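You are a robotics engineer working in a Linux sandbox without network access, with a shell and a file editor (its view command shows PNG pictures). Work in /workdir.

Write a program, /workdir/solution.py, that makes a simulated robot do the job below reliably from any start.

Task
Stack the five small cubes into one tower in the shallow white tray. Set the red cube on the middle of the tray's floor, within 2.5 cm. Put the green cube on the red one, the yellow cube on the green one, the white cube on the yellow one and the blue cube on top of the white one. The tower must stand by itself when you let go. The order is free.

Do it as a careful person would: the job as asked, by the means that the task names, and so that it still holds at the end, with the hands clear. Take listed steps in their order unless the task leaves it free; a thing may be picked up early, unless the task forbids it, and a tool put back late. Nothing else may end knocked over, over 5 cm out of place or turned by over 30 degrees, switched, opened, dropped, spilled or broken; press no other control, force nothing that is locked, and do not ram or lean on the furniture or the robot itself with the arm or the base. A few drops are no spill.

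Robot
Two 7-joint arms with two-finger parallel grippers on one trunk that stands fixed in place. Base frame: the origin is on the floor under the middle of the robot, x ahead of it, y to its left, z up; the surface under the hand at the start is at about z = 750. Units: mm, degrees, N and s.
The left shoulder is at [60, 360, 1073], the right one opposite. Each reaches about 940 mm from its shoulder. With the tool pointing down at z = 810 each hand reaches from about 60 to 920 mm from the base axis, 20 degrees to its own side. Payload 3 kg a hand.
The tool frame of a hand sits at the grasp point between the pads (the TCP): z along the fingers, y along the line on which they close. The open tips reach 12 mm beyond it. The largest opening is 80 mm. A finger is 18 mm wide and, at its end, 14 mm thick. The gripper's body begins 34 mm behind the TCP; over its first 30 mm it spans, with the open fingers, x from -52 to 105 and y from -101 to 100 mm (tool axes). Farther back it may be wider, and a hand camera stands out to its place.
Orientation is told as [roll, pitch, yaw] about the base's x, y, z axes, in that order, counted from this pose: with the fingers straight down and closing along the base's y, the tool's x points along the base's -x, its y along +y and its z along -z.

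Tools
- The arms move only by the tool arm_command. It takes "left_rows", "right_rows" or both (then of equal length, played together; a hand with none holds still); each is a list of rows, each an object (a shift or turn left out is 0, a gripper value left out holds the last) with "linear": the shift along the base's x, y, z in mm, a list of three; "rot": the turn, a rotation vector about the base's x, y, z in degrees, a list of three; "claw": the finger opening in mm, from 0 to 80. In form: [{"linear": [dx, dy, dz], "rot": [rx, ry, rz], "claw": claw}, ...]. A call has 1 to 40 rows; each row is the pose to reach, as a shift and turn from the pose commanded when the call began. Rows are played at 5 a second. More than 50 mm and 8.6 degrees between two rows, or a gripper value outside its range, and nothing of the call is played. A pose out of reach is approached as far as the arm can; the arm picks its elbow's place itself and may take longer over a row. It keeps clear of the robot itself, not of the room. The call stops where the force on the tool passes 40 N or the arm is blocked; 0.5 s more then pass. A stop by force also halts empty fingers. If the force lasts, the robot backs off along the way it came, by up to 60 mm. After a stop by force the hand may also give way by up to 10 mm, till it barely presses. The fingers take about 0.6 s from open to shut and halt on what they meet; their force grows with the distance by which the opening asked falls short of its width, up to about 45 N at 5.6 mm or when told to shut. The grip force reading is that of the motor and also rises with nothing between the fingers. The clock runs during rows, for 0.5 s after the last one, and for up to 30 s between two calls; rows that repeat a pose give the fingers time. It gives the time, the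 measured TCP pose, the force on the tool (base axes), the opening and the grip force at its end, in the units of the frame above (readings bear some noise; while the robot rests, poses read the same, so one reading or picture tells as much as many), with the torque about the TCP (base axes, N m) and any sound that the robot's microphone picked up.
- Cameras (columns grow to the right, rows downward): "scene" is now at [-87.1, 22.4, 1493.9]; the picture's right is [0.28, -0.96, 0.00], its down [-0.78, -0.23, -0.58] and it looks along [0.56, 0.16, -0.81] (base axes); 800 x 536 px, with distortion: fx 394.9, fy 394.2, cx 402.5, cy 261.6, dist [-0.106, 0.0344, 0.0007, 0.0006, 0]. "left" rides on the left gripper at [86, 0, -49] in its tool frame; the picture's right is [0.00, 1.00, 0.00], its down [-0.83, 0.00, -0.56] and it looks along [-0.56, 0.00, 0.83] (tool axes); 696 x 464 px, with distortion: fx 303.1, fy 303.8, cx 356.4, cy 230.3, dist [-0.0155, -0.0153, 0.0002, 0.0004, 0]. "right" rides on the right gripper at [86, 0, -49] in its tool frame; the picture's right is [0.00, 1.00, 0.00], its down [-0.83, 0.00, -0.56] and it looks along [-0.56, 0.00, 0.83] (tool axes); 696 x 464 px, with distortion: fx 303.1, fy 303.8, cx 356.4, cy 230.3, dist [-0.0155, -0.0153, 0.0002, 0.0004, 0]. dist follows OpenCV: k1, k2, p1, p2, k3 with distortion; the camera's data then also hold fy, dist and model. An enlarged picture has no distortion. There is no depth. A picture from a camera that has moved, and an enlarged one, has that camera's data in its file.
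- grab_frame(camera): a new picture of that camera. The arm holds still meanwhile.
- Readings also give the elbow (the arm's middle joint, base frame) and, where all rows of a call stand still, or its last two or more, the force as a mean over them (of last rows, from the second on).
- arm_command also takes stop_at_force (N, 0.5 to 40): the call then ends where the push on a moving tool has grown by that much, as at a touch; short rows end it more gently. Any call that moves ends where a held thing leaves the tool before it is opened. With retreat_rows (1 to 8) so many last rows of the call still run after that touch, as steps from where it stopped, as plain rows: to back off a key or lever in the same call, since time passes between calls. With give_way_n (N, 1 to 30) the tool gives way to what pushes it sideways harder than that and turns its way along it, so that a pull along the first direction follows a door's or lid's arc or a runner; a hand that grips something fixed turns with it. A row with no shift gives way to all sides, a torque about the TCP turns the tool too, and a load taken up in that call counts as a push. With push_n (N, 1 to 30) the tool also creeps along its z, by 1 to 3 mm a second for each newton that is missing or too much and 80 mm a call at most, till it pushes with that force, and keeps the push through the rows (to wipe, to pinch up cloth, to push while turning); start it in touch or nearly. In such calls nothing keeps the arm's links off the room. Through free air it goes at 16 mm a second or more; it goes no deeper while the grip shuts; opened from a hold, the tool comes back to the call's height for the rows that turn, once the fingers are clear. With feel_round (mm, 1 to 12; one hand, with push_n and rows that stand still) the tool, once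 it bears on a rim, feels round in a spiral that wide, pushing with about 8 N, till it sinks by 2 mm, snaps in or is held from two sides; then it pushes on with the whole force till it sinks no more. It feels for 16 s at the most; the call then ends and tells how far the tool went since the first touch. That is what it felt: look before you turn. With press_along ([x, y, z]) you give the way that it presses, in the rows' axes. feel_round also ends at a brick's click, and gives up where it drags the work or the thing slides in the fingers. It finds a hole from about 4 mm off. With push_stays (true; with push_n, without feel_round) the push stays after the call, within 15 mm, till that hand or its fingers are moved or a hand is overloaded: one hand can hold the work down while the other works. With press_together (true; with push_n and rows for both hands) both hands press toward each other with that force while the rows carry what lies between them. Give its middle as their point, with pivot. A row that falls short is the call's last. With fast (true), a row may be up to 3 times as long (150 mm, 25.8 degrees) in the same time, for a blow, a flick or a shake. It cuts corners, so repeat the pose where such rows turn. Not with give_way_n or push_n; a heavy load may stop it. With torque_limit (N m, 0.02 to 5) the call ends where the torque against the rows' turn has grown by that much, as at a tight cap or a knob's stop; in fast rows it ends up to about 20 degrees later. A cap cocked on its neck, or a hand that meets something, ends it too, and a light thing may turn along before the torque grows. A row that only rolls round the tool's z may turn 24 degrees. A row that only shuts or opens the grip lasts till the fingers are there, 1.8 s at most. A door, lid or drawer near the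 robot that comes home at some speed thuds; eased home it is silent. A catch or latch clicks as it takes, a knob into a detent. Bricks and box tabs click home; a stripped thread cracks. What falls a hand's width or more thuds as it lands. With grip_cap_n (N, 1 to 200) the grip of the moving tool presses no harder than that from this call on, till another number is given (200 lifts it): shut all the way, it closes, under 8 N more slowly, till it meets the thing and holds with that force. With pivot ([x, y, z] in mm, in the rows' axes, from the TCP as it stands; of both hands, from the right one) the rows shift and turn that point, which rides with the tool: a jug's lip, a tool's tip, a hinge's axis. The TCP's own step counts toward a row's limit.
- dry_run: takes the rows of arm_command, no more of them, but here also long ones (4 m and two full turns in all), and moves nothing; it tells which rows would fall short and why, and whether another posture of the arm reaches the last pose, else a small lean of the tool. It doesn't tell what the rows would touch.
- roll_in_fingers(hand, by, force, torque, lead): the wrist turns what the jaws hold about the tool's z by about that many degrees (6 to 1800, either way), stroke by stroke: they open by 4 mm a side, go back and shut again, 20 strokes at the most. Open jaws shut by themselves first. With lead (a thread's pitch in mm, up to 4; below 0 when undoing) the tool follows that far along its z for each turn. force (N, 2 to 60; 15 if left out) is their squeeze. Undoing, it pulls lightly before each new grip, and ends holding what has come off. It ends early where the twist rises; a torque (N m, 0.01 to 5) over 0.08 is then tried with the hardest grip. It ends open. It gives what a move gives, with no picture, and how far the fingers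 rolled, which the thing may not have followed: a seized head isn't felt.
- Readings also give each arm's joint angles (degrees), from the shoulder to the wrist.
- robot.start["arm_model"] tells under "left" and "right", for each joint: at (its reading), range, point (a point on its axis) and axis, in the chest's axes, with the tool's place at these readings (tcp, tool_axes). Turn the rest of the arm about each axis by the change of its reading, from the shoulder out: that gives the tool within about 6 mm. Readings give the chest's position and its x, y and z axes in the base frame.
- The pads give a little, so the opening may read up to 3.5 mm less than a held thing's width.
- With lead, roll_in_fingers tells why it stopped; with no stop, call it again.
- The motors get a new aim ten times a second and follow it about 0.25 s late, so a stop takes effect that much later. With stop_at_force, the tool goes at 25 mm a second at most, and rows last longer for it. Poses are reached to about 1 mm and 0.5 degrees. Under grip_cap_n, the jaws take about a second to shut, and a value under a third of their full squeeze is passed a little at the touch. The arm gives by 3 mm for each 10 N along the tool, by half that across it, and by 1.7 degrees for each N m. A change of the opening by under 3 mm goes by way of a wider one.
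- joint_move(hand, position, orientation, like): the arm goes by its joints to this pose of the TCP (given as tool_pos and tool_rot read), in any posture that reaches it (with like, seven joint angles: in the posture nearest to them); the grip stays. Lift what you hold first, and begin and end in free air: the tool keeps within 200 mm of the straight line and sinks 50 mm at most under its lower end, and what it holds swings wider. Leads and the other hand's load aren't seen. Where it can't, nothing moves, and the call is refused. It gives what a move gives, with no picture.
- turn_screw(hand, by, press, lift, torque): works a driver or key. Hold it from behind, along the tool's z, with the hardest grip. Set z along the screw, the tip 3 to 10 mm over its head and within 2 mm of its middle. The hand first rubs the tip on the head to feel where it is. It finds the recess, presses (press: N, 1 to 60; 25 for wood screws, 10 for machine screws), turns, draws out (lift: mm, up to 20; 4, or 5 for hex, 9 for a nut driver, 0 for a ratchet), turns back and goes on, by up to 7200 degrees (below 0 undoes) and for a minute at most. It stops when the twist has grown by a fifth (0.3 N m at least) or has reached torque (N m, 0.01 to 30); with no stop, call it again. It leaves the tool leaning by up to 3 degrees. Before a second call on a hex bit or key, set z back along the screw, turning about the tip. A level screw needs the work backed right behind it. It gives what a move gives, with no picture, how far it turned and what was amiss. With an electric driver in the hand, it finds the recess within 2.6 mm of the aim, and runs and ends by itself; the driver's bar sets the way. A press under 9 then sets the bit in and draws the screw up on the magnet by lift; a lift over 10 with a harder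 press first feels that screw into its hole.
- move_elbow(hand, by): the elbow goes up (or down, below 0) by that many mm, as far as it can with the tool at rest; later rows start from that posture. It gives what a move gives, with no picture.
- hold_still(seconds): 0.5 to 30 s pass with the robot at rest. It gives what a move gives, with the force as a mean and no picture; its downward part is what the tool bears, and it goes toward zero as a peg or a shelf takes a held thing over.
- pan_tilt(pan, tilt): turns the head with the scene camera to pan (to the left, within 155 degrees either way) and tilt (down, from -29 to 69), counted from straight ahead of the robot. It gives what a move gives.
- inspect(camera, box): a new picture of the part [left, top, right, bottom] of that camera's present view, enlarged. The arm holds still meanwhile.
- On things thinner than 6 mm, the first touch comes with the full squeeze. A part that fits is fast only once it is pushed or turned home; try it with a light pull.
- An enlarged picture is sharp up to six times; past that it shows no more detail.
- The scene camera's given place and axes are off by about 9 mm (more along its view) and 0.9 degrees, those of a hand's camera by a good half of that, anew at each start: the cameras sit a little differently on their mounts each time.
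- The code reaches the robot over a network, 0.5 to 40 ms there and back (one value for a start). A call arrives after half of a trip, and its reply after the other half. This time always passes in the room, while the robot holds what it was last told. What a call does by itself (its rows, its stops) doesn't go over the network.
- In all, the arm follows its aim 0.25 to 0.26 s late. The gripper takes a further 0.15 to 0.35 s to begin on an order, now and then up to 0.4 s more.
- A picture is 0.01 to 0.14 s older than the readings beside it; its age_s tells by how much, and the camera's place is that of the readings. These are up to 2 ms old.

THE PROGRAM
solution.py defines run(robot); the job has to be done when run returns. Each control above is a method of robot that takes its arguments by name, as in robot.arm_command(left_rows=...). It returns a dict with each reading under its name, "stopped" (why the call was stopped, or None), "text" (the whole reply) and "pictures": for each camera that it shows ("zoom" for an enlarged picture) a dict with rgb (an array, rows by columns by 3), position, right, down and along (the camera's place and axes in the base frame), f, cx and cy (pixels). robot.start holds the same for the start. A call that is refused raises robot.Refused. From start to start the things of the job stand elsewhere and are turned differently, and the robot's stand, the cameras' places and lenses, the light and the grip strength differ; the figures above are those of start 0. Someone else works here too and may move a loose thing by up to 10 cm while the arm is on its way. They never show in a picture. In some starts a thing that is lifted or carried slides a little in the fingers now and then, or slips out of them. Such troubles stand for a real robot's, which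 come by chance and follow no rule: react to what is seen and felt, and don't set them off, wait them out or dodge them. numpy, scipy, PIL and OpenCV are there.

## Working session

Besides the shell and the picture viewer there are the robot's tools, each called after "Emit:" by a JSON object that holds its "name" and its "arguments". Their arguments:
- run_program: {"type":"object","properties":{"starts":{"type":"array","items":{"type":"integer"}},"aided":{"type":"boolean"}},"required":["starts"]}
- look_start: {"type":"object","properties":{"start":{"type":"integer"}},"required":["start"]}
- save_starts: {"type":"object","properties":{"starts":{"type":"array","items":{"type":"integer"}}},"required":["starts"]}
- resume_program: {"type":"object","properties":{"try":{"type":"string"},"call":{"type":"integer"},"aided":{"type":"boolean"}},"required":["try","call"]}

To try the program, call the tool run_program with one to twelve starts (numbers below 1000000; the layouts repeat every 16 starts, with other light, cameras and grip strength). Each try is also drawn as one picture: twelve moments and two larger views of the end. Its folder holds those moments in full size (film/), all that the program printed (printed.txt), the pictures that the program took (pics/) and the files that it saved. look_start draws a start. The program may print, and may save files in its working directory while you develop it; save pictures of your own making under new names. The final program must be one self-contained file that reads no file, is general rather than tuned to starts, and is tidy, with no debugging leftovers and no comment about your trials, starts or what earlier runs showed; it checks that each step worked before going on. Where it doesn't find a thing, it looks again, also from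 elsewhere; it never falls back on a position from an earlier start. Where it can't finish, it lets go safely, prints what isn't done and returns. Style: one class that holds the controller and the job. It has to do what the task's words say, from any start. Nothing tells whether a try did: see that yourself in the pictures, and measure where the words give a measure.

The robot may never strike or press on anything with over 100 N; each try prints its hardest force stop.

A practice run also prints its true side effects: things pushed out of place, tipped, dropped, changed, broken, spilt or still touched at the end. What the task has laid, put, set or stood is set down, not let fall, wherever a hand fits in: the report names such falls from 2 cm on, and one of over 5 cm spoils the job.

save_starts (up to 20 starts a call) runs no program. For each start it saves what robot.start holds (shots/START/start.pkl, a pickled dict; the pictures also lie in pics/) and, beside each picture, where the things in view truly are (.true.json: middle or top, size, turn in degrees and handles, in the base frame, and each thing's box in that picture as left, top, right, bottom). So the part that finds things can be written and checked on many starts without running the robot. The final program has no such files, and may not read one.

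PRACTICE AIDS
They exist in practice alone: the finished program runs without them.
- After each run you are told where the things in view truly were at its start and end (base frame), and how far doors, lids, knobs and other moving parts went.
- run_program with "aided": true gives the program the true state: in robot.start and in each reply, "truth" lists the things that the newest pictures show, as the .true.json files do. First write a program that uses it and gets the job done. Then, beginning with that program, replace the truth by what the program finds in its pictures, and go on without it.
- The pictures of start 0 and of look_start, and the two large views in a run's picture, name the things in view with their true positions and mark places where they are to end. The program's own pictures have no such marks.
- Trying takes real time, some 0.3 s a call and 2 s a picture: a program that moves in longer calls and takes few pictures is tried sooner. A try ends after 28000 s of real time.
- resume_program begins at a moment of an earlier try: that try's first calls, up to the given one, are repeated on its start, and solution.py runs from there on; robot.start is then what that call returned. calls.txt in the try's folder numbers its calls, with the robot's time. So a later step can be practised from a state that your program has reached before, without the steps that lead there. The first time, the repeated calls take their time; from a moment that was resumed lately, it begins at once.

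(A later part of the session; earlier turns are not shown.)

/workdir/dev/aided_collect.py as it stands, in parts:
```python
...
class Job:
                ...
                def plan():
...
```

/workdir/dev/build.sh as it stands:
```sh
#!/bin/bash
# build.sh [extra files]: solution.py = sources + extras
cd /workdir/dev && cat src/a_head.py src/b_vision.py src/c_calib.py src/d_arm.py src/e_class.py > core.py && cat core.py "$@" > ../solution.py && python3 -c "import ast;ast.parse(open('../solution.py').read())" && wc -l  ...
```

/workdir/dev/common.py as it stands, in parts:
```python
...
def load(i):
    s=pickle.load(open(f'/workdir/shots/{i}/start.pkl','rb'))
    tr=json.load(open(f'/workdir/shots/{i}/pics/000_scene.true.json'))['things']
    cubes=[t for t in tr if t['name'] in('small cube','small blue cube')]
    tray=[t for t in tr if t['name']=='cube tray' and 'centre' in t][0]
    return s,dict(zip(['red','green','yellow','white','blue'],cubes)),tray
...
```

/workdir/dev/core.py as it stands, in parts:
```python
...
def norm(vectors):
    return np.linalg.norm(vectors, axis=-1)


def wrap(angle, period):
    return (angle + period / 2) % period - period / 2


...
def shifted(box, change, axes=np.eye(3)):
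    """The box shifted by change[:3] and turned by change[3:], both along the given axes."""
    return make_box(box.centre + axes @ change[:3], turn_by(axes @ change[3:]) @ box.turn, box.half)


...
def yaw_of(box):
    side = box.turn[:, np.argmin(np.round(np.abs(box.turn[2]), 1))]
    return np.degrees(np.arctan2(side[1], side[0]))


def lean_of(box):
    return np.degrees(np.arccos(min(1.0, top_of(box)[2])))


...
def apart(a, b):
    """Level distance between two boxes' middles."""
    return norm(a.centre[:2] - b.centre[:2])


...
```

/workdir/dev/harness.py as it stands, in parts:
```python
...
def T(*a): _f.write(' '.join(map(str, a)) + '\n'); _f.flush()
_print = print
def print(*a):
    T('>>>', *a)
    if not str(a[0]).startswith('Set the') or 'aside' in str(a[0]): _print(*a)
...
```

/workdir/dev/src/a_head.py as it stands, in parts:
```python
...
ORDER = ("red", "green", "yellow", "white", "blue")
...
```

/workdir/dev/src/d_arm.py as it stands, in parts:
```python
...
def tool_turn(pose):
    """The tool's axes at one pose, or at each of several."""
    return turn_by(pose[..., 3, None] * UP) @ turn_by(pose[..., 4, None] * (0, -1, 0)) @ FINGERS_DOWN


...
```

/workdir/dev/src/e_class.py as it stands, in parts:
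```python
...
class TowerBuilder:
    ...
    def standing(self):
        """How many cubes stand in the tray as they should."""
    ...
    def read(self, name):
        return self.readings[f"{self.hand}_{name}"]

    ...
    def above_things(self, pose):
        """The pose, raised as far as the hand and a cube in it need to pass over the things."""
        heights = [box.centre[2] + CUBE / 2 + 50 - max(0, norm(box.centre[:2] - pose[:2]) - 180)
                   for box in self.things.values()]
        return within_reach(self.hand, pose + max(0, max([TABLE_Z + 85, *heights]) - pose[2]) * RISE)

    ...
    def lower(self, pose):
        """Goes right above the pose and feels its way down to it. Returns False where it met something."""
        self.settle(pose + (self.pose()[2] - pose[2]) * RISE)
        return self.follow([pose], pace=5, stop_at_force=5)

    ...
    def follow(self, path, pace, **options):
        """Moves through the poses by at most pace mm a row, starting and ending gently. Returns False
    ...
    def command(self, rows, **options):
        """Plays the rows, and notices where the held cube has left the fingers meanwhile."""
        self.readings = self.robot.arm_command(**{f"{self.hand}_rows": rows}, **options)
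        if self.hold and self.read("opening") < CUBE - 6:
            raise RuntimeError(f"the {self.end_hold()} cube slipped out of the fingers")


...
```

```bash
cd /workdir/dev && cat harness.py; echo ------; cat skewtest.py; echo -----; cat rp.py; ls /workdir/runs
```

```text
# ================= DEV HARNESS (not part of the final program)
import pickle as _pickle, time as _time, copy as _copy, traceback as _tb
np.set_printoptions(suppress=True, precision=1, linewidth=200)
_f = open('trace.txt', 'w')
def T(*a): _f.write(' '.join(map(str, a)) + '\n'); _f.flush()
_print = print
def print(*a):
    T('>>>', *a)
    if not str(a[0]).startswith('Set the') or 'aside' in str(a[0]): _print(*a)
def B(b): return 'None' if not b else f"{b.centre} yaw {wrap(yaw_of(b),90):.1f} lean {lean_of(b):.1f}" + (f" s {b.score:.2f} (m {b.match:.2f} c {b.colour:.2f} v {b.seen:.2f})" if hasattr(b, 'score') else '')
def plain(b): return dict(centre=b.centre, turn=b.turn, half=b.half)
class Counted:
    def __init__(s, robot): s._r = robot; s.n = 0; s.start = robot.start; s.Refused = robot.Refused; s.truth = robot.start.get('truth')
    def __getattr__(s, k):
        f = getattr(s._r, k)
        def g(**kw):
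            s.n += 1; r = f(**kw); s.truth = r.get('truth', s.truth); return r
        return g
class Dev(TowerBuilder):
    def __init__(s, robot): super().__init__(Counted(robot)); s.log = []
    def command(s, rows, **o):
        p0 = s.pose(); want = p0[:3] + rows[-1].get('linear', 0)
        try: super().command(rows, **o)
        finally:
            r = s.readings
            extra = [l for l in r['text'].split('\n') if not l.startswith(('t:', 'left_', 'right_', 'chest', 'head')) and 'joints allow' not in l and l.strip()]
            T(f"  #{s.robot.n} t{r['t']:.0f} {s.hand[0]} n{len(rows)} {s.pose()} err {s.pose()[:3]-want} F {np.array(s.read('contact_force'))} o {s.read('opening')} g {s.read('grasp_force')}", o or '', str(extra)[:230] if extra else '')
    def look(s):
        v = super().look(); T(f'  #{s.robot.n} look', s.hand)
        s.log.append(dict(n=s.robot.n, hand=s.hand, things={k: plain(b) for k, b in s.things.items()}, unsure=set(s.unsure), hold=s.hold and dict(vars(s.hold)), mount=s.mounts.get(s.hand), read={k: x for k, x in s.readings.items() if k not in ('pictures', 'truth')}, truth=s.robot.truth))
        return v
    def overlook(s): v = super().overlook(); T(f'  #{s.robot.n} overlook'); return v
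    def note(s, n, b): T('    note', n, B(b)); super().note(n, b)
    def search(s, v, n):
        t = _time.process_time(); b = super().search(v, n); T('    search', n, B(b), f'{_time.process_time()-t:.1f}s'); return b
    def refit(s, v, n, k): b = super().refit(v, n, k); T('      refit', n, B(b)); return b
    def measure_hold(s, v): b = super().measure_hold(v); T('    hold', B(b), s.hold.offset, round(s.hold.tilt, 1)); return b
    def best_grasp(s, c, *a, **k):
        g = super().best_grasp(c, *a, **k); T('grasp' if not k else ' regrasp', c, *([g.hand, g.pose, 'open', g.opening, 'cost', round(g.cost), 'direct', g.direct, g.blockers, f'stretch {stretch(g.hand,g.pose):.0f}'] if g else [None])); return g
    def calibrate(s, h):
        T('calibrate', h, {k: b.centre for k, b in s.things.items()}); super().calibrate(h); T('mount', s.mounts[h], 'unsure', s.unsure)
    def find(s, n): T('find', n); super().find(n)
    def stack(s, l): T('stack', l); super().stack(l)
    def set_aside(s): T('set_aside'); super().set_aside()
    def run(s):
        try: super().run()
        except Exception: T(_tb.format_exc()); raise
        finally: _pickle.dump(s.log, open('looks.pkl', 'wb')); T('cpu', _time.process_time())
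def run(robot): Dev(robot).run()
------
class Skew(Dev):
    def cubes(s):
        s.robot.grab_frame(camera='scene')
        t=[t for t in s.robot.truth if t['name'] in('small cube','small blue cube')]
        return dict(zip(ORDER,t))
    def run(s):
        s.overlook(); s.hand='right'
        for st in (712,714,716,718,720):
            pose=np.r_[900,-93,778,150,-48.]
            while stretch('right',pose)<st: pose[0]+=.3
            while stretch('right',pose)>st: pose[0]-=.1
            poses=np.array([within_reach('right',q) for q in np.linspace(s.pose(),pose,9)[1:]]); poses[-1]=pose
            place,turn=s.tool(); turns=Rotation.from_matrix(tool_turn(poses)@turn.T).as_rotvec(degrees=True)
            print(st,s.robot.dry_run(right_rows=[{'linear':a.tolist(),'rot':b.tolist()} for a,b in zip(poses[:,:3]-place,turns)])['text'][:130])
        c=s.cubes()['green']
        for skew in (12,20,-28,28):
            yaw=c['yaw']+90*round((165-c['yaw'])/90) 
            if skew<0: yaw+=90*(yaw<170)
            pose=np.r_[c['centre'],yaw+skew,-48]+(0,0,8.8,0,0)
            pose[:3]+=turn_by(pose[3]*UP)@(4,0,0)
            print('skew',skew,pose,round(stretch('right',pose)),c['centre'],c['yaw'])
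            if stretch('right',pose)>714: continue
            s.set_opening(80); s.travel(pose+60*RISE); s.lower(pose); s.set_opening(0)
            o=s.read('opening'); s.robot.hold_still(seconds=1); s.follow([s.pose()],10); o2=s.read('opening')
            s.set_opening(80); s.travel(pose+100*RISE+(-200,-100,0,0,0)); c=s.cubes()['green']
            print('  opening',o,o2,'cube',c['centre'],c['yaw'],'off the pads by',round(wrap(c['yaw']-pose[3],90),1))
def run(robot): Skew(robot).run()
-----
import sys,glob,time,pickle,json,os
exec(''.join(open('/workdir/dev/src/'+f).read() for f in('a_head.py','b_vision.py','c_calib.py','d_arm.py','e_class.py')))
np.set_printoptions(suppress=True,precision=1,linewidth=200)
def B(b): return 'None' if not b else f"{b.centre} yaw {wrap(yaw_of(b),90):.1f} lean {lean_of(b):.1f}" + (f" s {b.score:.2f} (m {b.match:.2f} c {b.colour:.2f} v {b.seen:.2f})" if hasattr(b, 'score') else '')
def looks(d):
    """yields (entry, builder, view, bgr)"""
    d=d if '/' in d else '/workdir/runs/'+d
    L=pickle.load(open(d+'/looks.pkl','rb'))
    P=sorted(p for p in glob.glob(d+'/pics/*.png') if 'scene' not in p and '/000_' not in p)
    assert len(P)==len(L),(len(P),len(L))
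    for e,p in zip(L,P):
        def load(e=e,p=p):
            pic=json.load(open(p[:-4]+'.json')); bgr=cv2.imread(p); pic['rgb']=bgr[...,::-1]
            j=TowerBuilder(SimpleNamespace(start=e['read'])); j.hand=e['hand']; j.unsure=set(e['unsure'])
            j.things={k:make_box(**b) for k,b in e['things'].items()}; j.hold=e['hold'] and SimpleNamespace(**e['hold'])
            v=make_view(pic,np.zeros(6) if e['mount'] is None else e['mount']); v.hidden=finger_boxes(*j.tool(),j.read('opening'))
            return j,v,bgr
        yield e,load
def look(d,n):
    return [l for e,l in looks(d) if e['n']==n][0]()
def drawbox(im,view,b,col=(255,0,255),s=1):
    q=project(view,box_points(b)); f=faces_seen(view,b.centre,b.turn,b.half)
    for (a,c),k in zip(EDGES,f):
        if k: cv2.line(im,tuple(((q[a]+.5)*s*16-8).astype(int)),tuple(((q[c]+.5)*s*16-8).astype(int)),col,1,cv2.LINE_AA,4)
def crop(im,view,b,size=500,draw=True,pad=1.3):
    q=project(view,box_points(b)); c=(q.min(0)+q.max(0))/2; r=(q.max(0)-q.min(0)).max()/2*pad; s=size/2/r
    M=np.array([[s,0,size/2-s*c[0]],[0,s,size/2-s*c[1]]]); out=cv2.warpAffine(im,M,(size,size),flags=cv2.INTER_CUBIC)
    if draw:
        q=q*s+M[:,2]; f=faces_seen(view,b.centre,b.turn,b.half)
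        for (a,c),k in zip(EDGES,f):
            if k: cv2.line(out,tuple((q[a]*16).astype(int)),tuple((q[c]*16).astype(int)),(255,0,255),1,cv2.LINE_AA,4)
    return out
def sheet(ims,n=3,path='/tmp/s.png'):
    ims=list(ims)
    while len(ims)%n: ims.append(ims[0]*0)
    cv2.imwrite(path,np.vstack([np.hstack(ims[i:i+n]) for i in range(0,len(ims),n)]))
003_start10
004_start10
005_start10
006_start0
006_start10
006_start3
006_start6
007_start1
007_start2
007_start4
007_start5
007_start7
007_start9
008_start108
008_start11
008_start13
008_start14
008_start15
008_start2001
008_start3014
008_start8
009_start0
010_start0
011_start0
012_start35
012_start36
012_start38
012_start39
012_start41
012_start42
013_start10
014_start123457
014_start31416
014_start500010
014_start777778
014_start864203
014_start90005
```

```bash
cd /workdir/runs/014_start500010 && cat printed.txt; grep -v '^  #\|refit' trace.txt | cut -c1-170 | head -120
```

```text
Set the yellow cube aside
Set the green cube aside
The tower stands: red, green, yellow, white, blue
calibrate left {'blue': array([942. , 197.6, 770.8]), 'green': array([ 912.8, -107. ,  770.5]), 'red': array([613.5,  66. , 772.5]), 'tray': array([ 656.4, -111.1,  761.2
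    note red [608.7  74.7 768.4] yaw 4.5 lean 0.8 s 0.99 (m 0.99 c 1.00 v 1.00)
    note tray [ 648.8 -101.9  761.1] yaw -0.0 lean 0.1 s 1.00 (m 1.00 c 1.00 v 1.00)
    note white [705.7 286.6 769.8] yaw -17.3 lean 0.1 s 1.00 (m 1.00 c 1.00 v 1.00)
mount [-2.6 -1.7 -5.  -0.1 -0.  -0.4] unsure {'green', 'yellow', 'blue'}
calibrate right {'blue': array([927.8, 204.7, 773. ]), 'green': array([906. , -94.5, 768.5]), 'red': array([608.7,  74.7, 768.4]), 'tray': array([ 648.8, -101.9,  761.1])
    note green [906.5 -93.7 768.6] yaw -29.4 lean 0.4 s 1.00 (m 1.00 c 1.00 v 0.93)
    note yellow [ 845.6 -173.4  768.1] yaw 0.3 lean 1.1 s 1.00 (m 1.00 c 1.00 v 0.86)
mount [ 2.7 -0.   0.1 -0.5  0.3  0.9] unsure {'blue'}
find blue
    note blue [927.7 205.2 773.3] yaw -0.9 lean 3.5 s 0.94 (m 0.94 c 1.00 v 1.00)
grasp red left [608.7  74.7 772.4   4.5   0.6] open 72 cost 6 direct True set() stretch 537
    search red [608.9  74.9 770.1] yaw 4.2 lean 0.7 s 1.00 (m 1.00 c 1.00 v 1.00) 0.0s
    note red [608.9  74.9 770.1] yaw 4.2 lean 0.7 s 1.00 (m 1.00 c 1.00 v 1.00)
 regrasp red left [608.9  74.9 774.1   4.2   0.7] open 72 cost 4 direct True set() stretch 537
stack 0
    hold [ 649.4 -101.3  878. ] yaw 0.4 lean 0.8 s 1.00 (m 1.00 c 0.99 v 0.81) [-1.1  0.4  2.7] 0.7
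    search tray [651.3 -99.8 761.3] yaw -0.2 lean 0.1 s 0.85 (m 0.85 c 0.99 v 1.00) 0.1s
    note tray [651.3 -99.8 761.3] yaw -0.2 lean 0.1 s 0.85 (m 0.85 c 0.99 v 1.00)
    hold [ 650.8 -100.7  775. ] yaw 0.0 lean 0.2 s 1.00 (m 1.00 c 0.99 v 0.81) [-0.8  0.2  2.9] 0.7
>>> Set the red cube on the tray
find red
    note red [ 652.2 -101.9  772.9] yaw 0.5 lean 0.6 s 1.00 (m 1.00 c 1.00 v 1.00)
    note tray [ 650.6 -100.   761.3] yaw 0.2 lean 0.1 s 0.93 (m 0.93 c 1.00 v 1.00)
grasp green right [894.7 -96.2 777.4 162.6 -48.3] open 80 cost 536 direct False {'yellow'} stretch 708
grasp yellow right [ 845.6 -173.4  773.1    0.3   10.9] open 72 cost 121 direct False set() stretch 692
    search yellow [ 842.1 -171.1  769.1] yaw -0.1 lean 0.4 s 1.00 (m 1.00 c 1.00 v 1.00) 0.0s
    note yellow [ 842.1 -171.1  769.1] yaw -0.1 lean 0.4 s 1.00 (m 1.00 c 1.00 v 1.00)
 regrasp yellow right [ 842.1 -171.1  774.1   -0.1   10.2] open 72 cost 117 direct False set() stretch 691
set_aside
>>> Set the yellow cube aside
find yellow
    note yellow [510.6  41.3 769.1] yaw 41.5 lean 0.3 s 1.00 (m 1.00 c 1.00 v 1.00)
grasp green right [894.7 -96.2 777.4 162.6 -48.3] open 80 cost 219 direct False set() stretch 708
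    search green [902.2 -92.9 769.4] yaw -29.3 lean 0.3 s 1.00 (m 1.00 c 1.00 v 1.00) 0.1s
    note green [902.2 -92.9 769.4] yaw -29.3 lean 0.3 s 1.00 (m 1.00 c 1.00 v 1.00)
 regrasp green right [890.4 -95.5 777.4 162.7 -40.3] open 80 cost 208 direct False set() stretch 711
set_aside
>>> Set the green cube aside
find green
    note green [592.7 163.1 768.3] yaw 38.1 lean 0.2 s 1.00 (m 1.00 c 1.00 v 1.00)
grasp green left [592.7 163.1 772.3 -51.9   0.2] open 72 cost 5 direct True set() stretch 488
    search green [591.3 161.6 770.4] yaw 38.2 lean 0.5 s 1.00 (m 1.00 c 1.00 v 1.00) 0.0s
    note green [591.3 161.6 770.4] yaw 38.2 lean 0.5 s 1.00 (m 1.00 c 1.00 v 1.00)
 regrasp green left [591.3 161.6 774.4 -51.8  -0.5] open 72 cost 4 direct True set() stretch 489
stack 1
    hold [ 651.9 -101.1  876.7] yaw 0.7 lean 0.7 s 1.00 (m 1.00 c 1.00 v 1.00) [ 1.  -0.1  4.3] -0.6
    search red [ 651.  -101.2  773.5] yaw 0.1 lean 0.5 s 1.00 (m 1.00 c 1.00 v 1.00) 0.0s
    note red [ 651.  -101.2  773.5] yaw 0.1 lean 0.5 s 1.00 (m 1.00 c 1.00 v 1.00)
    hold [ 651.6 -100.9  815. ] yaw 0.2 lean 0.1 s 1.00 (m 1.00 c 1.00 v 1.00) [0.9 0.2 4.2] -0.5
>>> Set the green cube on the red one
find green
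    note green [ 652.3 -100.8  812.9] yaw 0.4 lean 0.4 s 1.00 (m 1.00 c 1.00 v 1.00)
    note red [ 651.  -101.2  773.5] yaw 0.1 lean 0.5 s 1.00 (m 1.00 c 1.00 v 1.00)
    note tray [650.4 -99.5 761.4] yaw 0.1 lean 0.1 s 1.00 (m 1.00 c 1.00 v 0.85)
grasp yellow left [510.6  41.3 773.1 -48.5   0.2] open 72 cost 2 direct True set() stretch 472
    search yellow [509.4  40.2 770.4] yaw 40.9 lean 0.5 s 1.00 (m 1.00 c 1.00 v 1.00) 0.0s
    note yellow [509.4  40.2 770.4] yaw 40.9 lean 0.5 s 1.00 (m 1.00 c 1.00 v 1.00)
 regrasp yellow left [509.4  40.2 774.4 -49.1  -0.5] open 72 cost 2 direct True set() stretch 474
stack 2
    hold [ 651.8 -100.1  882.8] yaw 0.7 lean 0.7 s 1.00 (m 1.00 c 1.00 v 0.83) [ 0.8 -0.2  3.8] -0.8
    search green [ 651.1 -100.   814.3] yaw 0.3 lean 0.2 s 1.00 (m 1.00 c 1.00 v 0.68) 0.0s
    note green [ 651.1 -100.   814.3] yaw 0.3 lean 0.2 s 1.00 (m 1.00 c 1.00 v 0.68)
    hold [ 651.9 -101.   854.9] yaw 0.8 lean 0.2 s 1.00 (m 1.00 c 1.00 v 0.83) [ 0.9 -0.2  3.6] -0.7
>>> Set the yellow cube on the green one
find yellow
    note yellow [ 652.4 -101.6  853.4] yaw 1.1 lean 0.5 s 1.00 (m 1.00 c 1.00 v 1.00)
    note green [ 651.1 -100.   814.3] yaw 0.3 lean 0.2 s 1.00 (m 1.00 c 1.00 v 0.68)
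    note red [ 651.  -101.2  773.5] yaw 0.1 lean 0.5 s 1.00 (m 1.00 c 1.00 v 1.00)
    note tray [650.2 -99.5 761.4] yaw 0.2 lean 0.1 s 1.00 (m 1.00 c 1.00 v 0.83)
grasp white left [705.7 286.6 773.8 -17.3   0.1] open 72 cost 1 direct True set() stretch 569
    search white [704.7 285.5 770.9] yaw -17.5 lean 0.5 s 1.00 (m 1.00 c 1.00 v 1.00) 0.0s
    note white [704.7 285.5 770.9] yaw -17.5 lean 0.5 s 1.00 (m 1.00 c 1.00 v 1.00)
 regrasp white left [704.7 285.5 774.9 -17.5  -0.5] open 72 cost 2 direct True set() stretch 570
stack 3
    hold [ 651.9 -101.3  922.9] yaw 1.2 lean 0.9 s 0.97 (m 0.97 c 1.00 v 1.00) [0.9 0.4 4.3] -0.7
    search yellow [ 651.8 -100.7  854.5] yaw 0.9 lean 0.4 s 0.97 (m 0.97 c 1.00 v 0.68) 0.1s
    note yellow [ 651.8 -100.7  854.5] yaw 0.9 lean 0.4 s 0.97 (m 0.97 c 1.00 v 0.68)
    hold [ 652.  -100.5  894.9] yaw 1.1 lean 0.2 s 0.97 (m 0.97 c 1.00 v 1.00) [1.1 0.9 4.3] -0.7
>>> Set the white cube on the yellow one
find white
    note white [ 652.7 -101.1  893.9] yaw 1.5 lean 0.7 s 1.00 (m 1.00 c 1.00 v 1.00)
    note yellow [ 651.8 -100.7  854.5] yaw 0.9 lean 0.4 s 0.97 (m 0.97 c 1.00 v 0.68)
    note green [ 651.1 -100.   814.3] yaw 0.3 lean 0.2 s 1.00 (m 1.00 c 1.00 v 0.68)
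    note red [ 651.  -101.2  773.5] yaw 0.1 lean 0.5 s 1.00 (m 1.00 c 1.00 v 1.00)
    note tray [650.1 -99.3 761.5] yaw 0.1 lean 0.2 s 1.00 (m 1.00 c 1.00 v 0.83)
grasp blue left [919.8 213.3 779.9  -0.9  29.5] open 80 cost 77 direct True set() stretch 712
    search blue [925.9 204.  773.6] yaw -1.1 lean 4.3 s 1.00 (m 1.00 c 1.00 v 1.00) 0.0s
    note blue [925.9 204.  773.6] yaw -1.1 lean 4.3 s 1.00 (m 1.00 c 1.00 v 1.00)
 regrasp blue left [918.1 212.1 780.2  -1.1  30.3] open 80 cost 80 direct True set() stretch 709
stack 4
    hold [ 653.4 -100.6  964.5] yaw 1.6 lean 0.4 s 1.00 (m 1.00 c 1.00 v 1.00) [-3.5  0.4 10.6] 26.3
    search white [ 652.4 -100.6  894.2] yaw 0.5 lean 0.3 s 1.00 (m 1.00 c 1.00 v 1.00) 0.0s
    note white [ 652.4 -100.6  894.2] yaw 0.5 lean 0.3 s 1.00 (m 1.00 c 1.00 v 1.00)
    hold [ 652.2 -101.   934.7] yaw 0.2 lean 0.7 s 1.00 (m 1.00 c 1.00 v 1.00) [-3.4  0.1 10.6] 27.0
>>> Set the blue cube on the white one
find blue
    note blue [ 653.4 -101.5  932.8] yaw 0.9 lean 0.4 s 1.00 (m 1.00 c 0.92 v 1.00)
    note white [ 652.4 -100.6  894.2] yaw 0.5 lean 0.3 s 1.00 (m 1.00 c 1.00 v 1.00)
    note yellow [ 651.8 -100.7  854.5] yaw 0.9 lean 0.4 s 0.97 (m 0.97 c 1.00 v 0.68)
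    note green [ 651.1 -100.   814.3] yaw 0.3 lean 0.2 s 1.00 (m 1.00 c 1.00 v 0.68)
    note red [ 651.  -101.2  773.5] yaw 0.1 lean 0.5 s 1.00 (m 1.00 c 1.00 v 1.00)
    note tray [649.7 -99.3 761.6] yaw 0.1 lean 0.2 s 1.00 (m 1.00 c 1.00 v 0.83)
>>> The tower stands: red, green, yellow, white, blue
cpu 18.707730625
```

```bash
cd /workdir/runs/014_start123457 && ls . film pics | head -80; cat trace.txt | cut -c1-190 | sed -n 60,140p
```

```text
.:
calls.txt
film
film.png
looks.pkl
pics
printed.txt
solution.py
trace.txt

film:
00_0s.png
01_13s.png
02_25s.png
03_48s.png
04_59s.png
05_81s.png
06_93s.png
07_111s.png
08_126s.png
09_148s.png
10_166s.png
11_196s.png

pics:
000_left.json
000_left.png
000_right.json
000_right.png
000_scene.json
000_scene.png
005_scene.json
005_scene.png
007_left.json
007_left.png
010_left.json
010_left.png
012_left.json
012_left.png
015_left.json
015_left.png
019_right.json
019_right.png
022_right.json
022_right.png
024_right.json
024_right.png
027_right.json
027_right.png
029_right.json
029_right.png
034_left.json
034_left.png
038_left.json
038_left.png
043_left.json
043_left.png
049_left.json
049_left.png
053_left.json
053_left.png
059_right.json
059_right.png
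062_right.json
062_right.png
067_right.json
067_right.png
073_right.json
073_right.png
077_right.json
077_right.png
081_right.json
081_right.png
085_right.json
085_right.png
090_right.json
090_right.png
094_right.json
094_right.png
099_right.json
    search tray [599.6 -99.8 761.5] yaw -0.5 lean 0.1 s 0.92 (m 0.92 c 1.00 v 1.00) 0.1s
    note tray [599.6 -99.8 761.5] yaw -0.5 lean 0.1 s 0.92 (m 0.92 c 1.00 v 1.00)
  #35 t65 l n3 [ 598.3 -100.   880.     0.     1.2] err [-0.5  0.3 -0.6] F [-0.1 -0.5 -0.6] o 39.6 g 22.5  
  #36 t70 l n22 [598.4 -99.9 784.3  -0.5   1.6] err [-0.4  0.4  0.5] F [0.2 0.1 0.2] o 39.6 g 21.3 {'stop_at_force': 5} 
  #37 t72 l n20 [ 598.9 -100.1  778.    -0.6    1.6] err [ 0.5 -0.2 11.2] F [-0.2  1.2 -0.6] o 39.6 g 21.5 {'stop_at_force': 3} ["stopped in row 11 (left hand): the force on the tool changed
  #38 look left
    hold [599.6 -99.6 775.3] yaw -0.6 lean 0.4 s 1.00 (m 1.00 c 0.99 v 1.00) [-0.6  0.5  2.8] 1.2
>>> Set the red cube on the tray
  #39 t73 l n1 [ 598.9 -100.1  777.9   -0.6    1.6] err [ 0.   0.  -0.1] F [ 0.4 -0.2 -0.6] o 55.8 g 0.2  
find red
  #40 t75 l n6 [598.7 -99.9 845.4  -0.6   1.6] err [-0.2  0.2  0.1] F [ 0.2 -0.1  0.6] o 55.8 g 0.1  
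  #41 t77 l n8 [522.5 -33.9 942.8 -40.5  10. ] err [ 0.3 -0.2 -0.8] F [ 0.3 -0.7 -0.5] o 55.8 g 0.0  
  #42 look left
      refit red [ 599.3 -100.3  772. ] yaw 0.0 lean 0.6 s 1.00 (m 1.00 c 1.00 v 1.00)
    note red [ 599.3 -100.3  772. ] yaw 0.0 lean 0.6 s 1.00 (m 1.00 c 1.00 v 1.00)
      refit tray [598.6 -99.  761.3] yaw 0.2 lean 0.1 s 0.93 (m 0.93 c 1.00 v 1.00)
    note tray [598.6 -99.  761.3] yaw 0.2 lean 0.1 s 0.93 (m 0.93 c 1.00 v 1.00)
grasp green right [ 855.2 -122.7  772.8   11.6   20.5] open 72 cost 34 direct True set() stretch 689
  #43 t81 l n14 [ 400.2  399.4 1031.6   -0.1   -0.1] err [ 0.2 -0.6  1.6] F [-0.1 -0.6 -0.1] o 55.8 g 0.0  
  #44 t82 r n1 [ 399.9 -399.1 1030.3   -0.1   -0.1] err [-0.2  0.   0.1] F [-0.2 -0.1 -0.2] o 72.1 g 0.1  
  #45 t86 r n17 [ 855.9 -122.3  838.1   11.4   20.4] err [ 0.7  0.4 -0.3] F [0.3 0.5 0.1] o 72.1 g 0.0  
  #46 look right
      refit green [ 851.5 -122.5  769.9] yaw 10.9 lean 1.0 s 1.00 (m 1.00 c 1.00 v 1.00)
    search green [ 851.5 -122.5  769.9] yaw 10.9 lean 1.0 s 1.00 (m 1.00 c 1.00 v 1.00) 0.0s
    note green [ 851.5 -122.5  769.9] yaw 10.9 lean 1.0 s 1.00 (m 1.00 c 1.00 v 1.00)
 regrasp green right [ 851.5 -122.5  774.9   10.9   10.9] open 72 cost 20 direct True set() stretch 710
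  #47 t87 r n4 [ 850.9 -122.6  839.    11.1   11. ] err [-0.6 -0.1  0.9] F [0.6 0.  0. ] o 72.1 g 0.1  
  #48 t91 r n15 [ 850.9 -123.   774.    11.1   11. ] err [-0.6 -0.5 -0.9] F [ 0.2  0.  -0.1] o 72.1 g 0.0 {'stop_at_force': 5} 
  #49 look right
      refit green [ 850.9 -123.1  770.8] yaw 11.3 lean 0.3 s 1.00 (m 1.00 c 0.97 v 1.00)
  #50 t93 r n1 [ 851.4 -123.   774.    10.7   11. ] err [0.5 0.  0. ] F [-0.3 -0.2 -0.4] o 39.7 g 21.8  
stack 1
  #51 t94 r n6 [ 851.  -122.6  838.7   10.7   11.1] err [-0.4  0.4  0.3] F [-0.6  0.1  0.5] o 39.7 g 22.0  
  #52 t97 r n13 [ 599.4 -101.1  879.1    0.    10. ] err [ 0.1 -0.8 -0.9] F [ 0.1 -0.1  0. ] o 39.7 g 22.2  
  #53 look right
    hold [ 598.7 -100.9  875.9] yaw 0.1 lean 0.6 s 0.98 (m 0.98 c 0.94 v 1.00) [1.2 0.2 3. ] 10.5
      refit red [600.2 -99.9 773.6] yaw -0.4 lean 0.8 s 1.00 (m 1.00 c 1.00 v 1.00)
    search red [600.2 -99.9 773.6] yaw -0.4 lean 0.8 s 1.00 (m 1.00 c 1.00 v 1.00) 0.0s
    note red [600.2 -99.9 773.6] yaw -0.4 lean 0.8 s 1.00 (m 1.00 c 1.00 v 1.00)
  #54 t99 r n3 [600.6 -99.8 880.3   0.1  10.4] err [-0.2  0.3  1.2] F [-0.1  0.3 -0.1] o 39.7 g 22.0  
  #55 t102 r n14 [601.3 -99.8 823.3  -0.5  10.4] err [ 0.5  0.3 -0.9] F [0.1 0.  0. ] o 39.7 g 22.3 {'stop_at_force': 5} 
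  #56 t105 r n19 [602.  -99.8 818.   -0.5  10.5] err [ 0.7  0.  10.8] F [ 0.8 -0.4  0.2] o 39.7 g 22.3 {'stop_at_force': 3} ["stopped in row 11 (right hand): the force on the tool changed by
  #57 look right
    hold [601.  -99.7 814.7] yaw -0.3 lean 0.4 s 0.97 (m 0.97 c 0.96 v 1.00) [1.6 0.1 3.1] 10.9
>>> Set the green cube on the red one
  #58 t106 r n1 [602.1 -99.8 817.9  -0.5  10.5] err [ 0.1  0.  -0.1] F [-0.4  0.  -0.1] o 55.8 g 0.0  
find green
  #59 t107 r n6 [601.8 -99.7 884.6  -0.5  10.5] err [-0.3  0.1 -0.1] F [-0.5 -0.2 -0.4] o 55.8 g 0.0  
  #60 t109 r n6 [ 509.1 -144.5  982.4   25.6   10. ] err [-0.3 -0.7 -0.6] F [-1.3  0.   0.6] o 55.8 g 0.0  
  #61 look right
      refit green [603.1 -99.4 812.3] yaw -0.6 lean 0.4 s 0.97 (m 0.97 c 1.00 v 1.00)
    note green [603.1 -99.4 812.3] yaw -0.6 lean 0.4 s 0.97 (m 0.97 c 1.00 v 1.00)
    note red [600.2 -99.9 773.6] yaw -0.4 lean 0.8 s 1.00 (m 1.00 c 1.00 v 1.00)
      refit tray [ 600.7 -100.8  761.5] yaw -0.2 lean 0.1 s 1.00 (m 1.00 c 1.00 v 0.86)
    note tray [ 600.7 -100.8  761.5] yaw -0.2 lean 0.1 s 1.00 (m 1.00 c 1.00 v 0.86)
grasp yellow right [ 727.9 -200.6  772.4   40.4    0.3] open 72 cost 5 direct True set() stretch 605
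  #62 t111 r n1 [ 509.2 -144.3  982.7   25.6   10. ] err [0.1 0.2 0.3] F [0.1 0.  0.1] o 71.7 g 0.1  
  #63 t113 r n9 [ 728.2 -200.8  882.2   40.6    0.1] err [ 0.3 -0.2 -0.1] F [ 0.2  0.4 -0.9] o 71.7 g 0.0  
  #64 look right
      refit yellow [ 726.9 -199.6  769.9] yaw 40.9 lean 0.5 s 1.00 (m 1.00 c 1.00 v 1.00)
    search yellow [ 726.9 -199.6  769.9] yaw 40.9 lean 0.5 s 1.00 (m 1.00 c 1.00 v 1.00) 0.0s
    note yellow [ 726.9 -199.6  769.9] yaw 40.9 lean 0.5 s 1.00 (m 1.00 c 1.00 v 1.00)
 regrasp yellow right [ 726.9 -199.6  773.9   40.9    0.3] open 72 cost 3 direct True set() stretch 604
  #65 t114 r n3 [ 726.9 -198.7  882.3   40.6    0.2] err [-0.   0.9  0.1] F [ 0.6 -0.7  0.4] o 71.7 g 0.1  
  #66 t120 r n24 [ 726.4 -199.6  774.7   41.     0.5] err [-0.5  0.   0.8] F [-1.  -0.1 -0.2] o 71.7 g 0.1 {'stop_at_force': 5} 
  #67 look right
      refit yellow [ 727.3 -199.8  770.6] yaw 39.8 lean 0.4 s 1.00 (m 1.00 c 1.00 v 0.81)
  #68 t122 r n1 [ 726.5 -199.7  774.8   41.     0.5] err [ 0.1 -0.1  0.1] F [0.5 0.4 0. ] o 39.6 g 21.3  
stack 2
  #69 t124 r n8 [ 726.4 -200.2  881.8   41.     0.3] err [-0.1 -0.5 -0.5] F [-0.3 -0.1  0.6] o 39.6 g 22.2  
  #70 t126 r n9 [603.1 -98.9 887.8  -0.3   0.1] err [-0.   0.5 -0.2] F [ 0.3 -0.5 -0.5] o 39.6 g 21.2  
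  #71 look right
    hold [602.7 -98.7 883.4] yaw -0.7 lean 0.7 s 1.00 (m 1.00 c 0.93 v 0.81) [0.4 0.2 4.4] 0.8
      refit green [ 602.  -100.3  813.4] yaw -0.0 lean 0.4 s 1.00 (m 1.00 c 1.00 v 0.75)
    search green [ 602.  -100.3  813.4] yaw -0.0 lean 0.4 s 1.00 (m 1.00 c 1.00 v 0.75) 0.0s
    note green [ 602.  -100.3  813.4] yaw -0.0 lean 0.4 s 1.00 (m 1.00 c 1.00 v 0.75)
  #72 t127 r n3 [ 602.2 -101.   887.7   -0.3    0.7] err [-0.1 -0.5 -0.1] F [ 0.2 -0.3  0.2] o 39.6 g 22.5  
  #73 t129 r n7 [ 602.2 -100.3  865.2   -0.3    1.1] err [-0.1  0.2 -0.2] F [-0.1 -0.1 -0.3] o 39.6 g 22.1 {'stop_at_force': 5} 
  #74 t132 r n19 [ 602.4 -100.1  858.9   -0.3    1.1] err [ 0.2  0.2 10.5] F [-0.3 -0.2  0.2] o 39.6 g 22.4 {'stop_at_force': 3} ["stopped in row 11 (right hand): the force on the tool chang
  #75 look right
    hold [602.2 -99.8 854.5] yaw -0.8 lean 0.4 s 0.97 (m 0.97 c 0.93 v 0.81) [0.3 0.3 4.4] 0.8
```

```bash
cd /workdir/dev && cat > fault.py <<'EOF'

# ================= DEV: injected faults, chosen by the layout
import os, json as _json, glob as _glob
class Fault(Dev):
    def __init__(s, robot, plan):
        super().__init__(robot); s.plan = list(plan); T('PLAN', plan); _print('PLAN', plan)
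    def due(s, kind, colour):
        for f in s.plan:
            if f[0] == kind and f[1] == colour:
                s.plan.remove(f); T('!!! FAULT', f); return f
    def truth(s, tag):
        if s.robot.truth:
            s.robot.grab_frame(camera='scene')
            T('    TRUTH', tag, [(t['name'][:7], np.round(t.get('centre', t.get('top'))).tolist(), round(t.get('yaw', 0))) for t in s.robot.truth if 'cube' in t['name'] or 'tray' in t['name']])
    def drop(s):
        s.readings = s.robot.arm_command(**{f'{s.hand}_rows': [{'claw': 56}]})
        s.truth('after drop')
        s.command([{'claw': 0}])
    def travel(s, goal):
        if s.hold:
            if f := s.due('slip', s.hold.colour):
                start = s.above_things(s.pose()); super().travel(start + f[2] * (s.above_things(goal) - start)); s.drop()
            if f := s.due('slipat', s.hold.colour):
                super().travel(goal + np.r_[f[2], f[3], 0, f[4] if len(f) > 4 else 0, 0]); s.drop()
        super().travel(goal)
    def touch_down(s, pose):
        if f := s.due('sliplow', s.hold.colour):
            s.lower(pose + np.r_[f[2], f[3], f[4], f[5] if len(f) > 5 else 0, 0]); s.drop()
        if f := s.due('late', s.hold.colour):      # as if it slid after it was measured
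            pose = pose + np.r_[tool_turn(pose) @ (f[2], 0, f[3]), 0, f[4]]
        return super().touch_down(pose)
    def corrupt(s, name, f):
        names = [name] if name != 'tray' else ['tray'] + [c for c in ORDER if c in s.things and apart(s.things[c], s.things['tray']) < 40]
        for n in names: s.things[n] = shifted(s.things[n], np.r_[f[2], f[3], 0, 0, 0, f[4]])
    def plan_move(s, level):
        if f := s.due('moved', ORDER[level]): s.corrupt(ORDER[level], f)
        if f := s.due('traymoved', ORDER[level]): s.corrupt('tray', f)
        return super().plan_move(level)
    def pick(s, colour, grasp):
        if f := s.due('movedlate', colour):
            s.corrupt(colour, f); grasp.pose = grasp.pose + np.r_[f[2], f[3], 0, f[4], 0]
        s.sliding = s.due('slide', colour)
        super().pick(colour, grasp)
    sliding = None
    def set_opening(s, o):
        if o == 0 and s.sliding:
            f, s.sliding = s.sliding, None; p = s.pose(); s.follow([p + np.r_[tool_turn(p) @ (f[2], 0, f[3]), 0, f[4]]], 5)
        super().set_opening(o)
    def take_stock(s):
        todo = bool(s.unsure) and len(s.unsure) > 4
        super().take_stock()
        if todo: T('    STOCK', [(n, np.round(b.centre).tolist(), round(wrap(yaw_of(b), 90)), round(lean_of(b))) for n, b in s.things.items()], 'standing', s.standing())
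def run(robot):
    plans = eval(open('/workdir/dev/plans.txt').read())
    key = np.r_[robot.start['left_tool_pos'], robot.start['right_tool_pos']]
    T(os.getcwd())
    lay = _json.load(open('/workdir/dev/layouts.json'))
    cubes = np.array([t['centre'][:2] for t in robot.start['truth'] if 'cube' in t['name']])
    k = min(range(16), key=lambda i: sum(norm(np.array(lay[i]) - c).min() for c in cubes))
    T('layout', k)
    Fault(robot, plans.get(k, [])).run()
EOF
cat common.py | head -40; ls /workdir/shots/0/pics; python3 - <<'EOF'
import json
t=json.load(open('/workdir/shots/0/pics/000_scene.true.json')); print(t if isinstance(t,dict) else t[:3])
EOF
```

```text
import pickle, json, numpy as np, cv2
def load(i):
    s=pickle.load(open(f'/workdir/shots/{i}/start.pkl','rb'))
    tr=json.load(open(f'/workdir/shots/{i}/pics/000_scene.true.json'))['things']
    cubes=[t for t in tr if t['name'] in('small cube','small blue cube')]
    tray=[t for t in tr if t['name']=='cube tray' and 'centre' in t][0]
    return s,dict(zip(['red','green','yellow','white','blue'],cubes)),tray
def project(p,P):
    P=np.atleast_2d(P)-p['position']
    x=P@p['right'];y=P@p['down'];z=P@p['along']
    x=x/z;y=y/z
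    k1,k2,p1,p2,k3=p.get('dist',np.zeros(5))
    r2=x*x+y*y; k=1+k1*r2+k2*r2**2+k3*r2**3
    xd=x*k+2*p1*x*y+p2*(r2+2*x*x); yd=y*k+p1*(r2+2*y*y)+2*p2*x*y
    return np.c_[p['f']*xd+p['cx'],p.get('fy',p['f'])*yd+p['cy']]
def boxpts(t):
    a=np.radians(t['yaw']);R=np.array([[np.cos(a),-np.sin(a),0],[np.sin(a),np.cos(a),0],[0,0,1]])
    c=np.array([[x,y,z] for z in(-1,1) for x,y in((-1,-1),(1,-1),(1,1),(-1,1))])*np.array(t['size'])/2
    return c@R.T+t['centre']
E_=[(0,1),(1,2),(2,3),(3,0),(4,5),(5,6),(6,7),(7,4),(0,4),(1,5),(2,6),(3,7)]
def draw(im,p,t,col=(255,0,255),s=1):
    q=project(p,boxpts(t))
    if np.abs(q).max()>5000: return
    for a,b in E_: cv2.line(im,tuple(((q[a]+.5)*s*16-8).astype(int)),tuple(((q[b]+.5)*s*16-8).astype(int)),col,1,cv2.LINE_AA,4)
000_left.json
000_left.png
000_left.true.json
000_right.json
000_right.png
000_right.true.json
000_scene.json
000_scene.png
000_scene.true.json
{'time_s': 0.0, 'things': [{'name': 'small cube', 'centre': [510.0, 158.0, 770.0], 'size': [40.0, 40.0, 40.0], 'yaw': 157.0, 'tilt': 0, 'foot_top_z': [750.0, 790.0], 'box': [407, 214, 430, 241]}, {'name': 'cube tray', 'top': [550.0, -50.0, 752.0], 'size': [132.0, 92.0], 'yaw': -94.0}, {'name': 'small cube', 'centre': [672.0, -43.0, 770.0], 'size': [40.0, 40.0, 40.0], 'yaw': 40.0, 'tilt': 0, 'foot_top_z': [750.0, 790.0], 'box': [497, 187, 522, 211]}, {'name': 'small cube', 'centre': [749.0, -222.0, 770.0], 'size': [40.0, 40.0, 40.0], 'yaw': -33.0, 'tilt': 0, 'foot_top_z': [750.0, 790.0], 'box': [567, 181, 593, 206]}, {'name': 'small cube', 'centre': [587.0, 345.0, 770.0], 'size': [40.0, 40.0, 40.0], 'yaw': -53.0, 'tilt': 0, 'foot_top_z': [750.0, 790.0], 'box': [347, 178, 368, 203]}, {'name': 'small blue cube', 'centre': [822.0, 226.0, 773.0], 'size': [40.0, 40.0, 40.0], 'yaw':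 -53.0, 'tilt': 2, 'foot_top_z': [752.0, 794.0], 'box': [415, 133, 434, 155]}, {'name': 'cube tray', 'centre': [550.0, -50.0, 760.0], 'size': [150.0, 110.0, 20.0], 'yaw': -90.0, 'tilt': 0, 'foot_top_z': [750.0, 770.0], 'box': [471, 212, 539, 263]}, {'name': 'mini screwdriver', 'centre': [760.0, 231.0, 756.0], 'size': [87.0, 9.0, 8.0], 'yaw': -106.0, 'tilt': 0, 'foot_top_z': [752.0, 759.0], 'box': [403, 155, 430, 168]}, {'name': 'four-way jumper plug', 'centre': [845.0, 30.0, 751.0], 'size': [18.0, 10.0, 3.0], 'yaw': -121.0, 'tilt': 0, 'foot_top_z': [750.0, 753.0]}, {'name': 'near silicone mat', 'centre': [768.0, 213.0, 752.0], 'size': [296.0, 200.0, 3.0], 'yaw': -88.0, 'tilt': 0, 'foot_top_z': [750.0, 753.0], 'box': [364, 134, 479, 194]}, {'name': 'white ribbon connector', 'centre': [696.0, 434.0, 753.0], 'size': [22.0, 8.0, 3.0], 'yaw': -85.0, 'tilt': 0, 'foot_top_z': [752.0, 755.0]}, {'name': 'white jumper ribbon', 'centre': [698.0, 509.0, 771.0], 'corners': [[721.0, 559.0, 783.0], [721.0, 559.0, 783.0], [695.0, 445.0, 753.0], [695.0, 445.0, 753.0]], 'top_z': 790.0, 'box': [304, 141, 339, 163]}, {'name': 'purple jumper ribbon', 'centre': [726.0, 522.0, 774.0], 'corners': [[753.0, 495.0, 753.0], [735.0, 561.0, 782.0], [720.0, 544.0, 791.0], [721.0, 494.0, 761.0]], 'top_z': 792.0, 'box': [305, 138, 331, 153]}, {'name': 'white jumper wire', 'centre': [921.0, 79.0, 753.0], 'corners': [[997.0, 83.0, 754.0], [991.0, 87.0, 754.0], [872.0, 63.0, 753.0], [868.0, 36.0, 751.0]], 'top_z': 755.0, 'box': [474, 124, 490, 152]}, {'name': 'spare ribbon cable', 'centre': [915.0, 88.0, 753.0], 'corners': [[998.0, 97.0, 753.0], [998.0, 97.0, 753.0], [850.0, 38.0, 751.0], [850.0, 38.0, 751.0]], 'top_z': 754.0, 'box': [468, 123, 489, 156]}, {'name': 'black jumper wire', 'centre': [923.0, 80.0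, 753.0], 'corners': [[1002.0, 88.0, 753.0], [989.0, 93.0, 753.0], [877.0, 58.0, 753.0], [873.0, 24.0, 751.0]], 'top_z': 754.0, 'box': [472, 123, 494, 153]}]}
```

```bash
cd /workdir/dev && python3 - <<'EOF'
from common import *
L=[]
for i in range(16):
    s,c,t=load(i); L.append([x['centre'][:2] for x in c.values()]); print(i,'tray',t['centre'][:2],t['yaw'],{k[0]:tuple(map(int,v['centre'][:2])) for k,v in c.items()})
json.dump(L,open('layouts.json','w'))
EOF
cat > plans.txt <<'EOF'
{
12: [('slip','red',0.0),('slip','green',0.5),('moved','yellow',70,-70,20),('slide','white',9,0,0),('slipat','blue',0,0)],
13: [('slipat','red',10,20),('slipat','yellow',0,0),('slipat','white',0,-45),('movedlate','blue',25,25,0)],
14: [('traymoved','red',60,70,10),('slide','green',-9,5,12),('slipat','white',10,24),('moved','blue',-60,60,30)],
15: [('sliplow','red',50,0,30),('late','green',8,0,0),('movedlate','yellow',80,0,0),('slipat','blue',26,0)],
}
EOF
./build.sh harness.py fault.py
```

```text
0 tray [550.0, -50.0] -90.0 {'r': (510, 158), 'g': (672, -43), 'y': (749, -222), 'w': (587, 345), 'b': (822, 226)}
1 tray [600.0, -100.0] -90.0 {'r': (488, 89), 'g': (851, -123), 'y': (727, -200), 'w': (589, 272), 'b': (865, 186)}
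2 tray [550.0, -100.0] -90.0 {'r': (495, 37), 'g': (729, -65), 'y': (813, -244), 'w': (545, 227), 'b': (830, 243)}
3 tray [600.0, -150.0] -90.0 {'r': (539, 79), 'g': (780, -150), 'y': (887, -284), 'w': (638, 161), 'b': (868, 92)}
4 tray [600.0, -150.0] -90.0 {'r': (496, 123), 'g': (751, -165), 'y': (773, -303), 'w': (613, 191), 'b': (850, 111)}
5 tray [600.0, -50.0] -90.0 {'r': (565, 176), 'g': (780, -50), 'y': (770, -229), 'w': (609, 265), 'b': (867, 232)}
6 tray [600.0, -150.0] -90.0 {'r': (561, -19), 'g': (832, -159), 'y': (902, -294), 'w': (649, 60), 'b': (850, 111)}
7 tray [500.0, -100.0] -90.0 {'r': (484, 40), 'g': (786, -98), 'y': (641, -140), 'w': (557, 119), 'b': (769, 160)}
8 tray [550.0, -100.0] -90.0 {'r': (429, 126), 'g': (846, -185), 'y': (671, -290), 'w': (575, 146), 'b': (800, 161)}
9 tray [450.0, -50.0] -90.0 {'r': (322, 155), 'g': (742, -139), 'y': (551, -176), 'w': (451, 191), 'b': (700, 211)}
10 tray [650.0, -100.0] -90.0 {'r': (609, 75), 'g': (902, -93), 'y': (842, -172), 'w': (705, 285), 'b': (927, 204)}
11 tray [600.0, -100.0] -90.0 {'r': (509, 100), 'g': (831, -129), 'y': (721, -231), 'w': (600, 154), 'b': (850, 161)}
12 tray [600.0, -100.0] -90.0 {'r': (508, 106), 'g': (767, -151), 'y': (745, -248), 'w': (623, 184), 'b': (850, 161)}
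13 tray [600.0, -100.0] -90.0 {'r': (503, 258), 'g': (780, -100), 'y': (703, -300), 'w': (625, 273), 'b': (850, 161)}
14 tray [550.0, -50.0] -90.0 {'r': (455, 103), 'g': (759, -7), 'y': (787, -203), 'w': (535, 167), 'b': (691, 169)}
15 tray [500.0, -100.0] -90.0 {'r': (396, 149), 'g': (694, -102), 'y': (815, -277), 'w': (532, 261), 'b': (750, 161)}
1031 core.py
```

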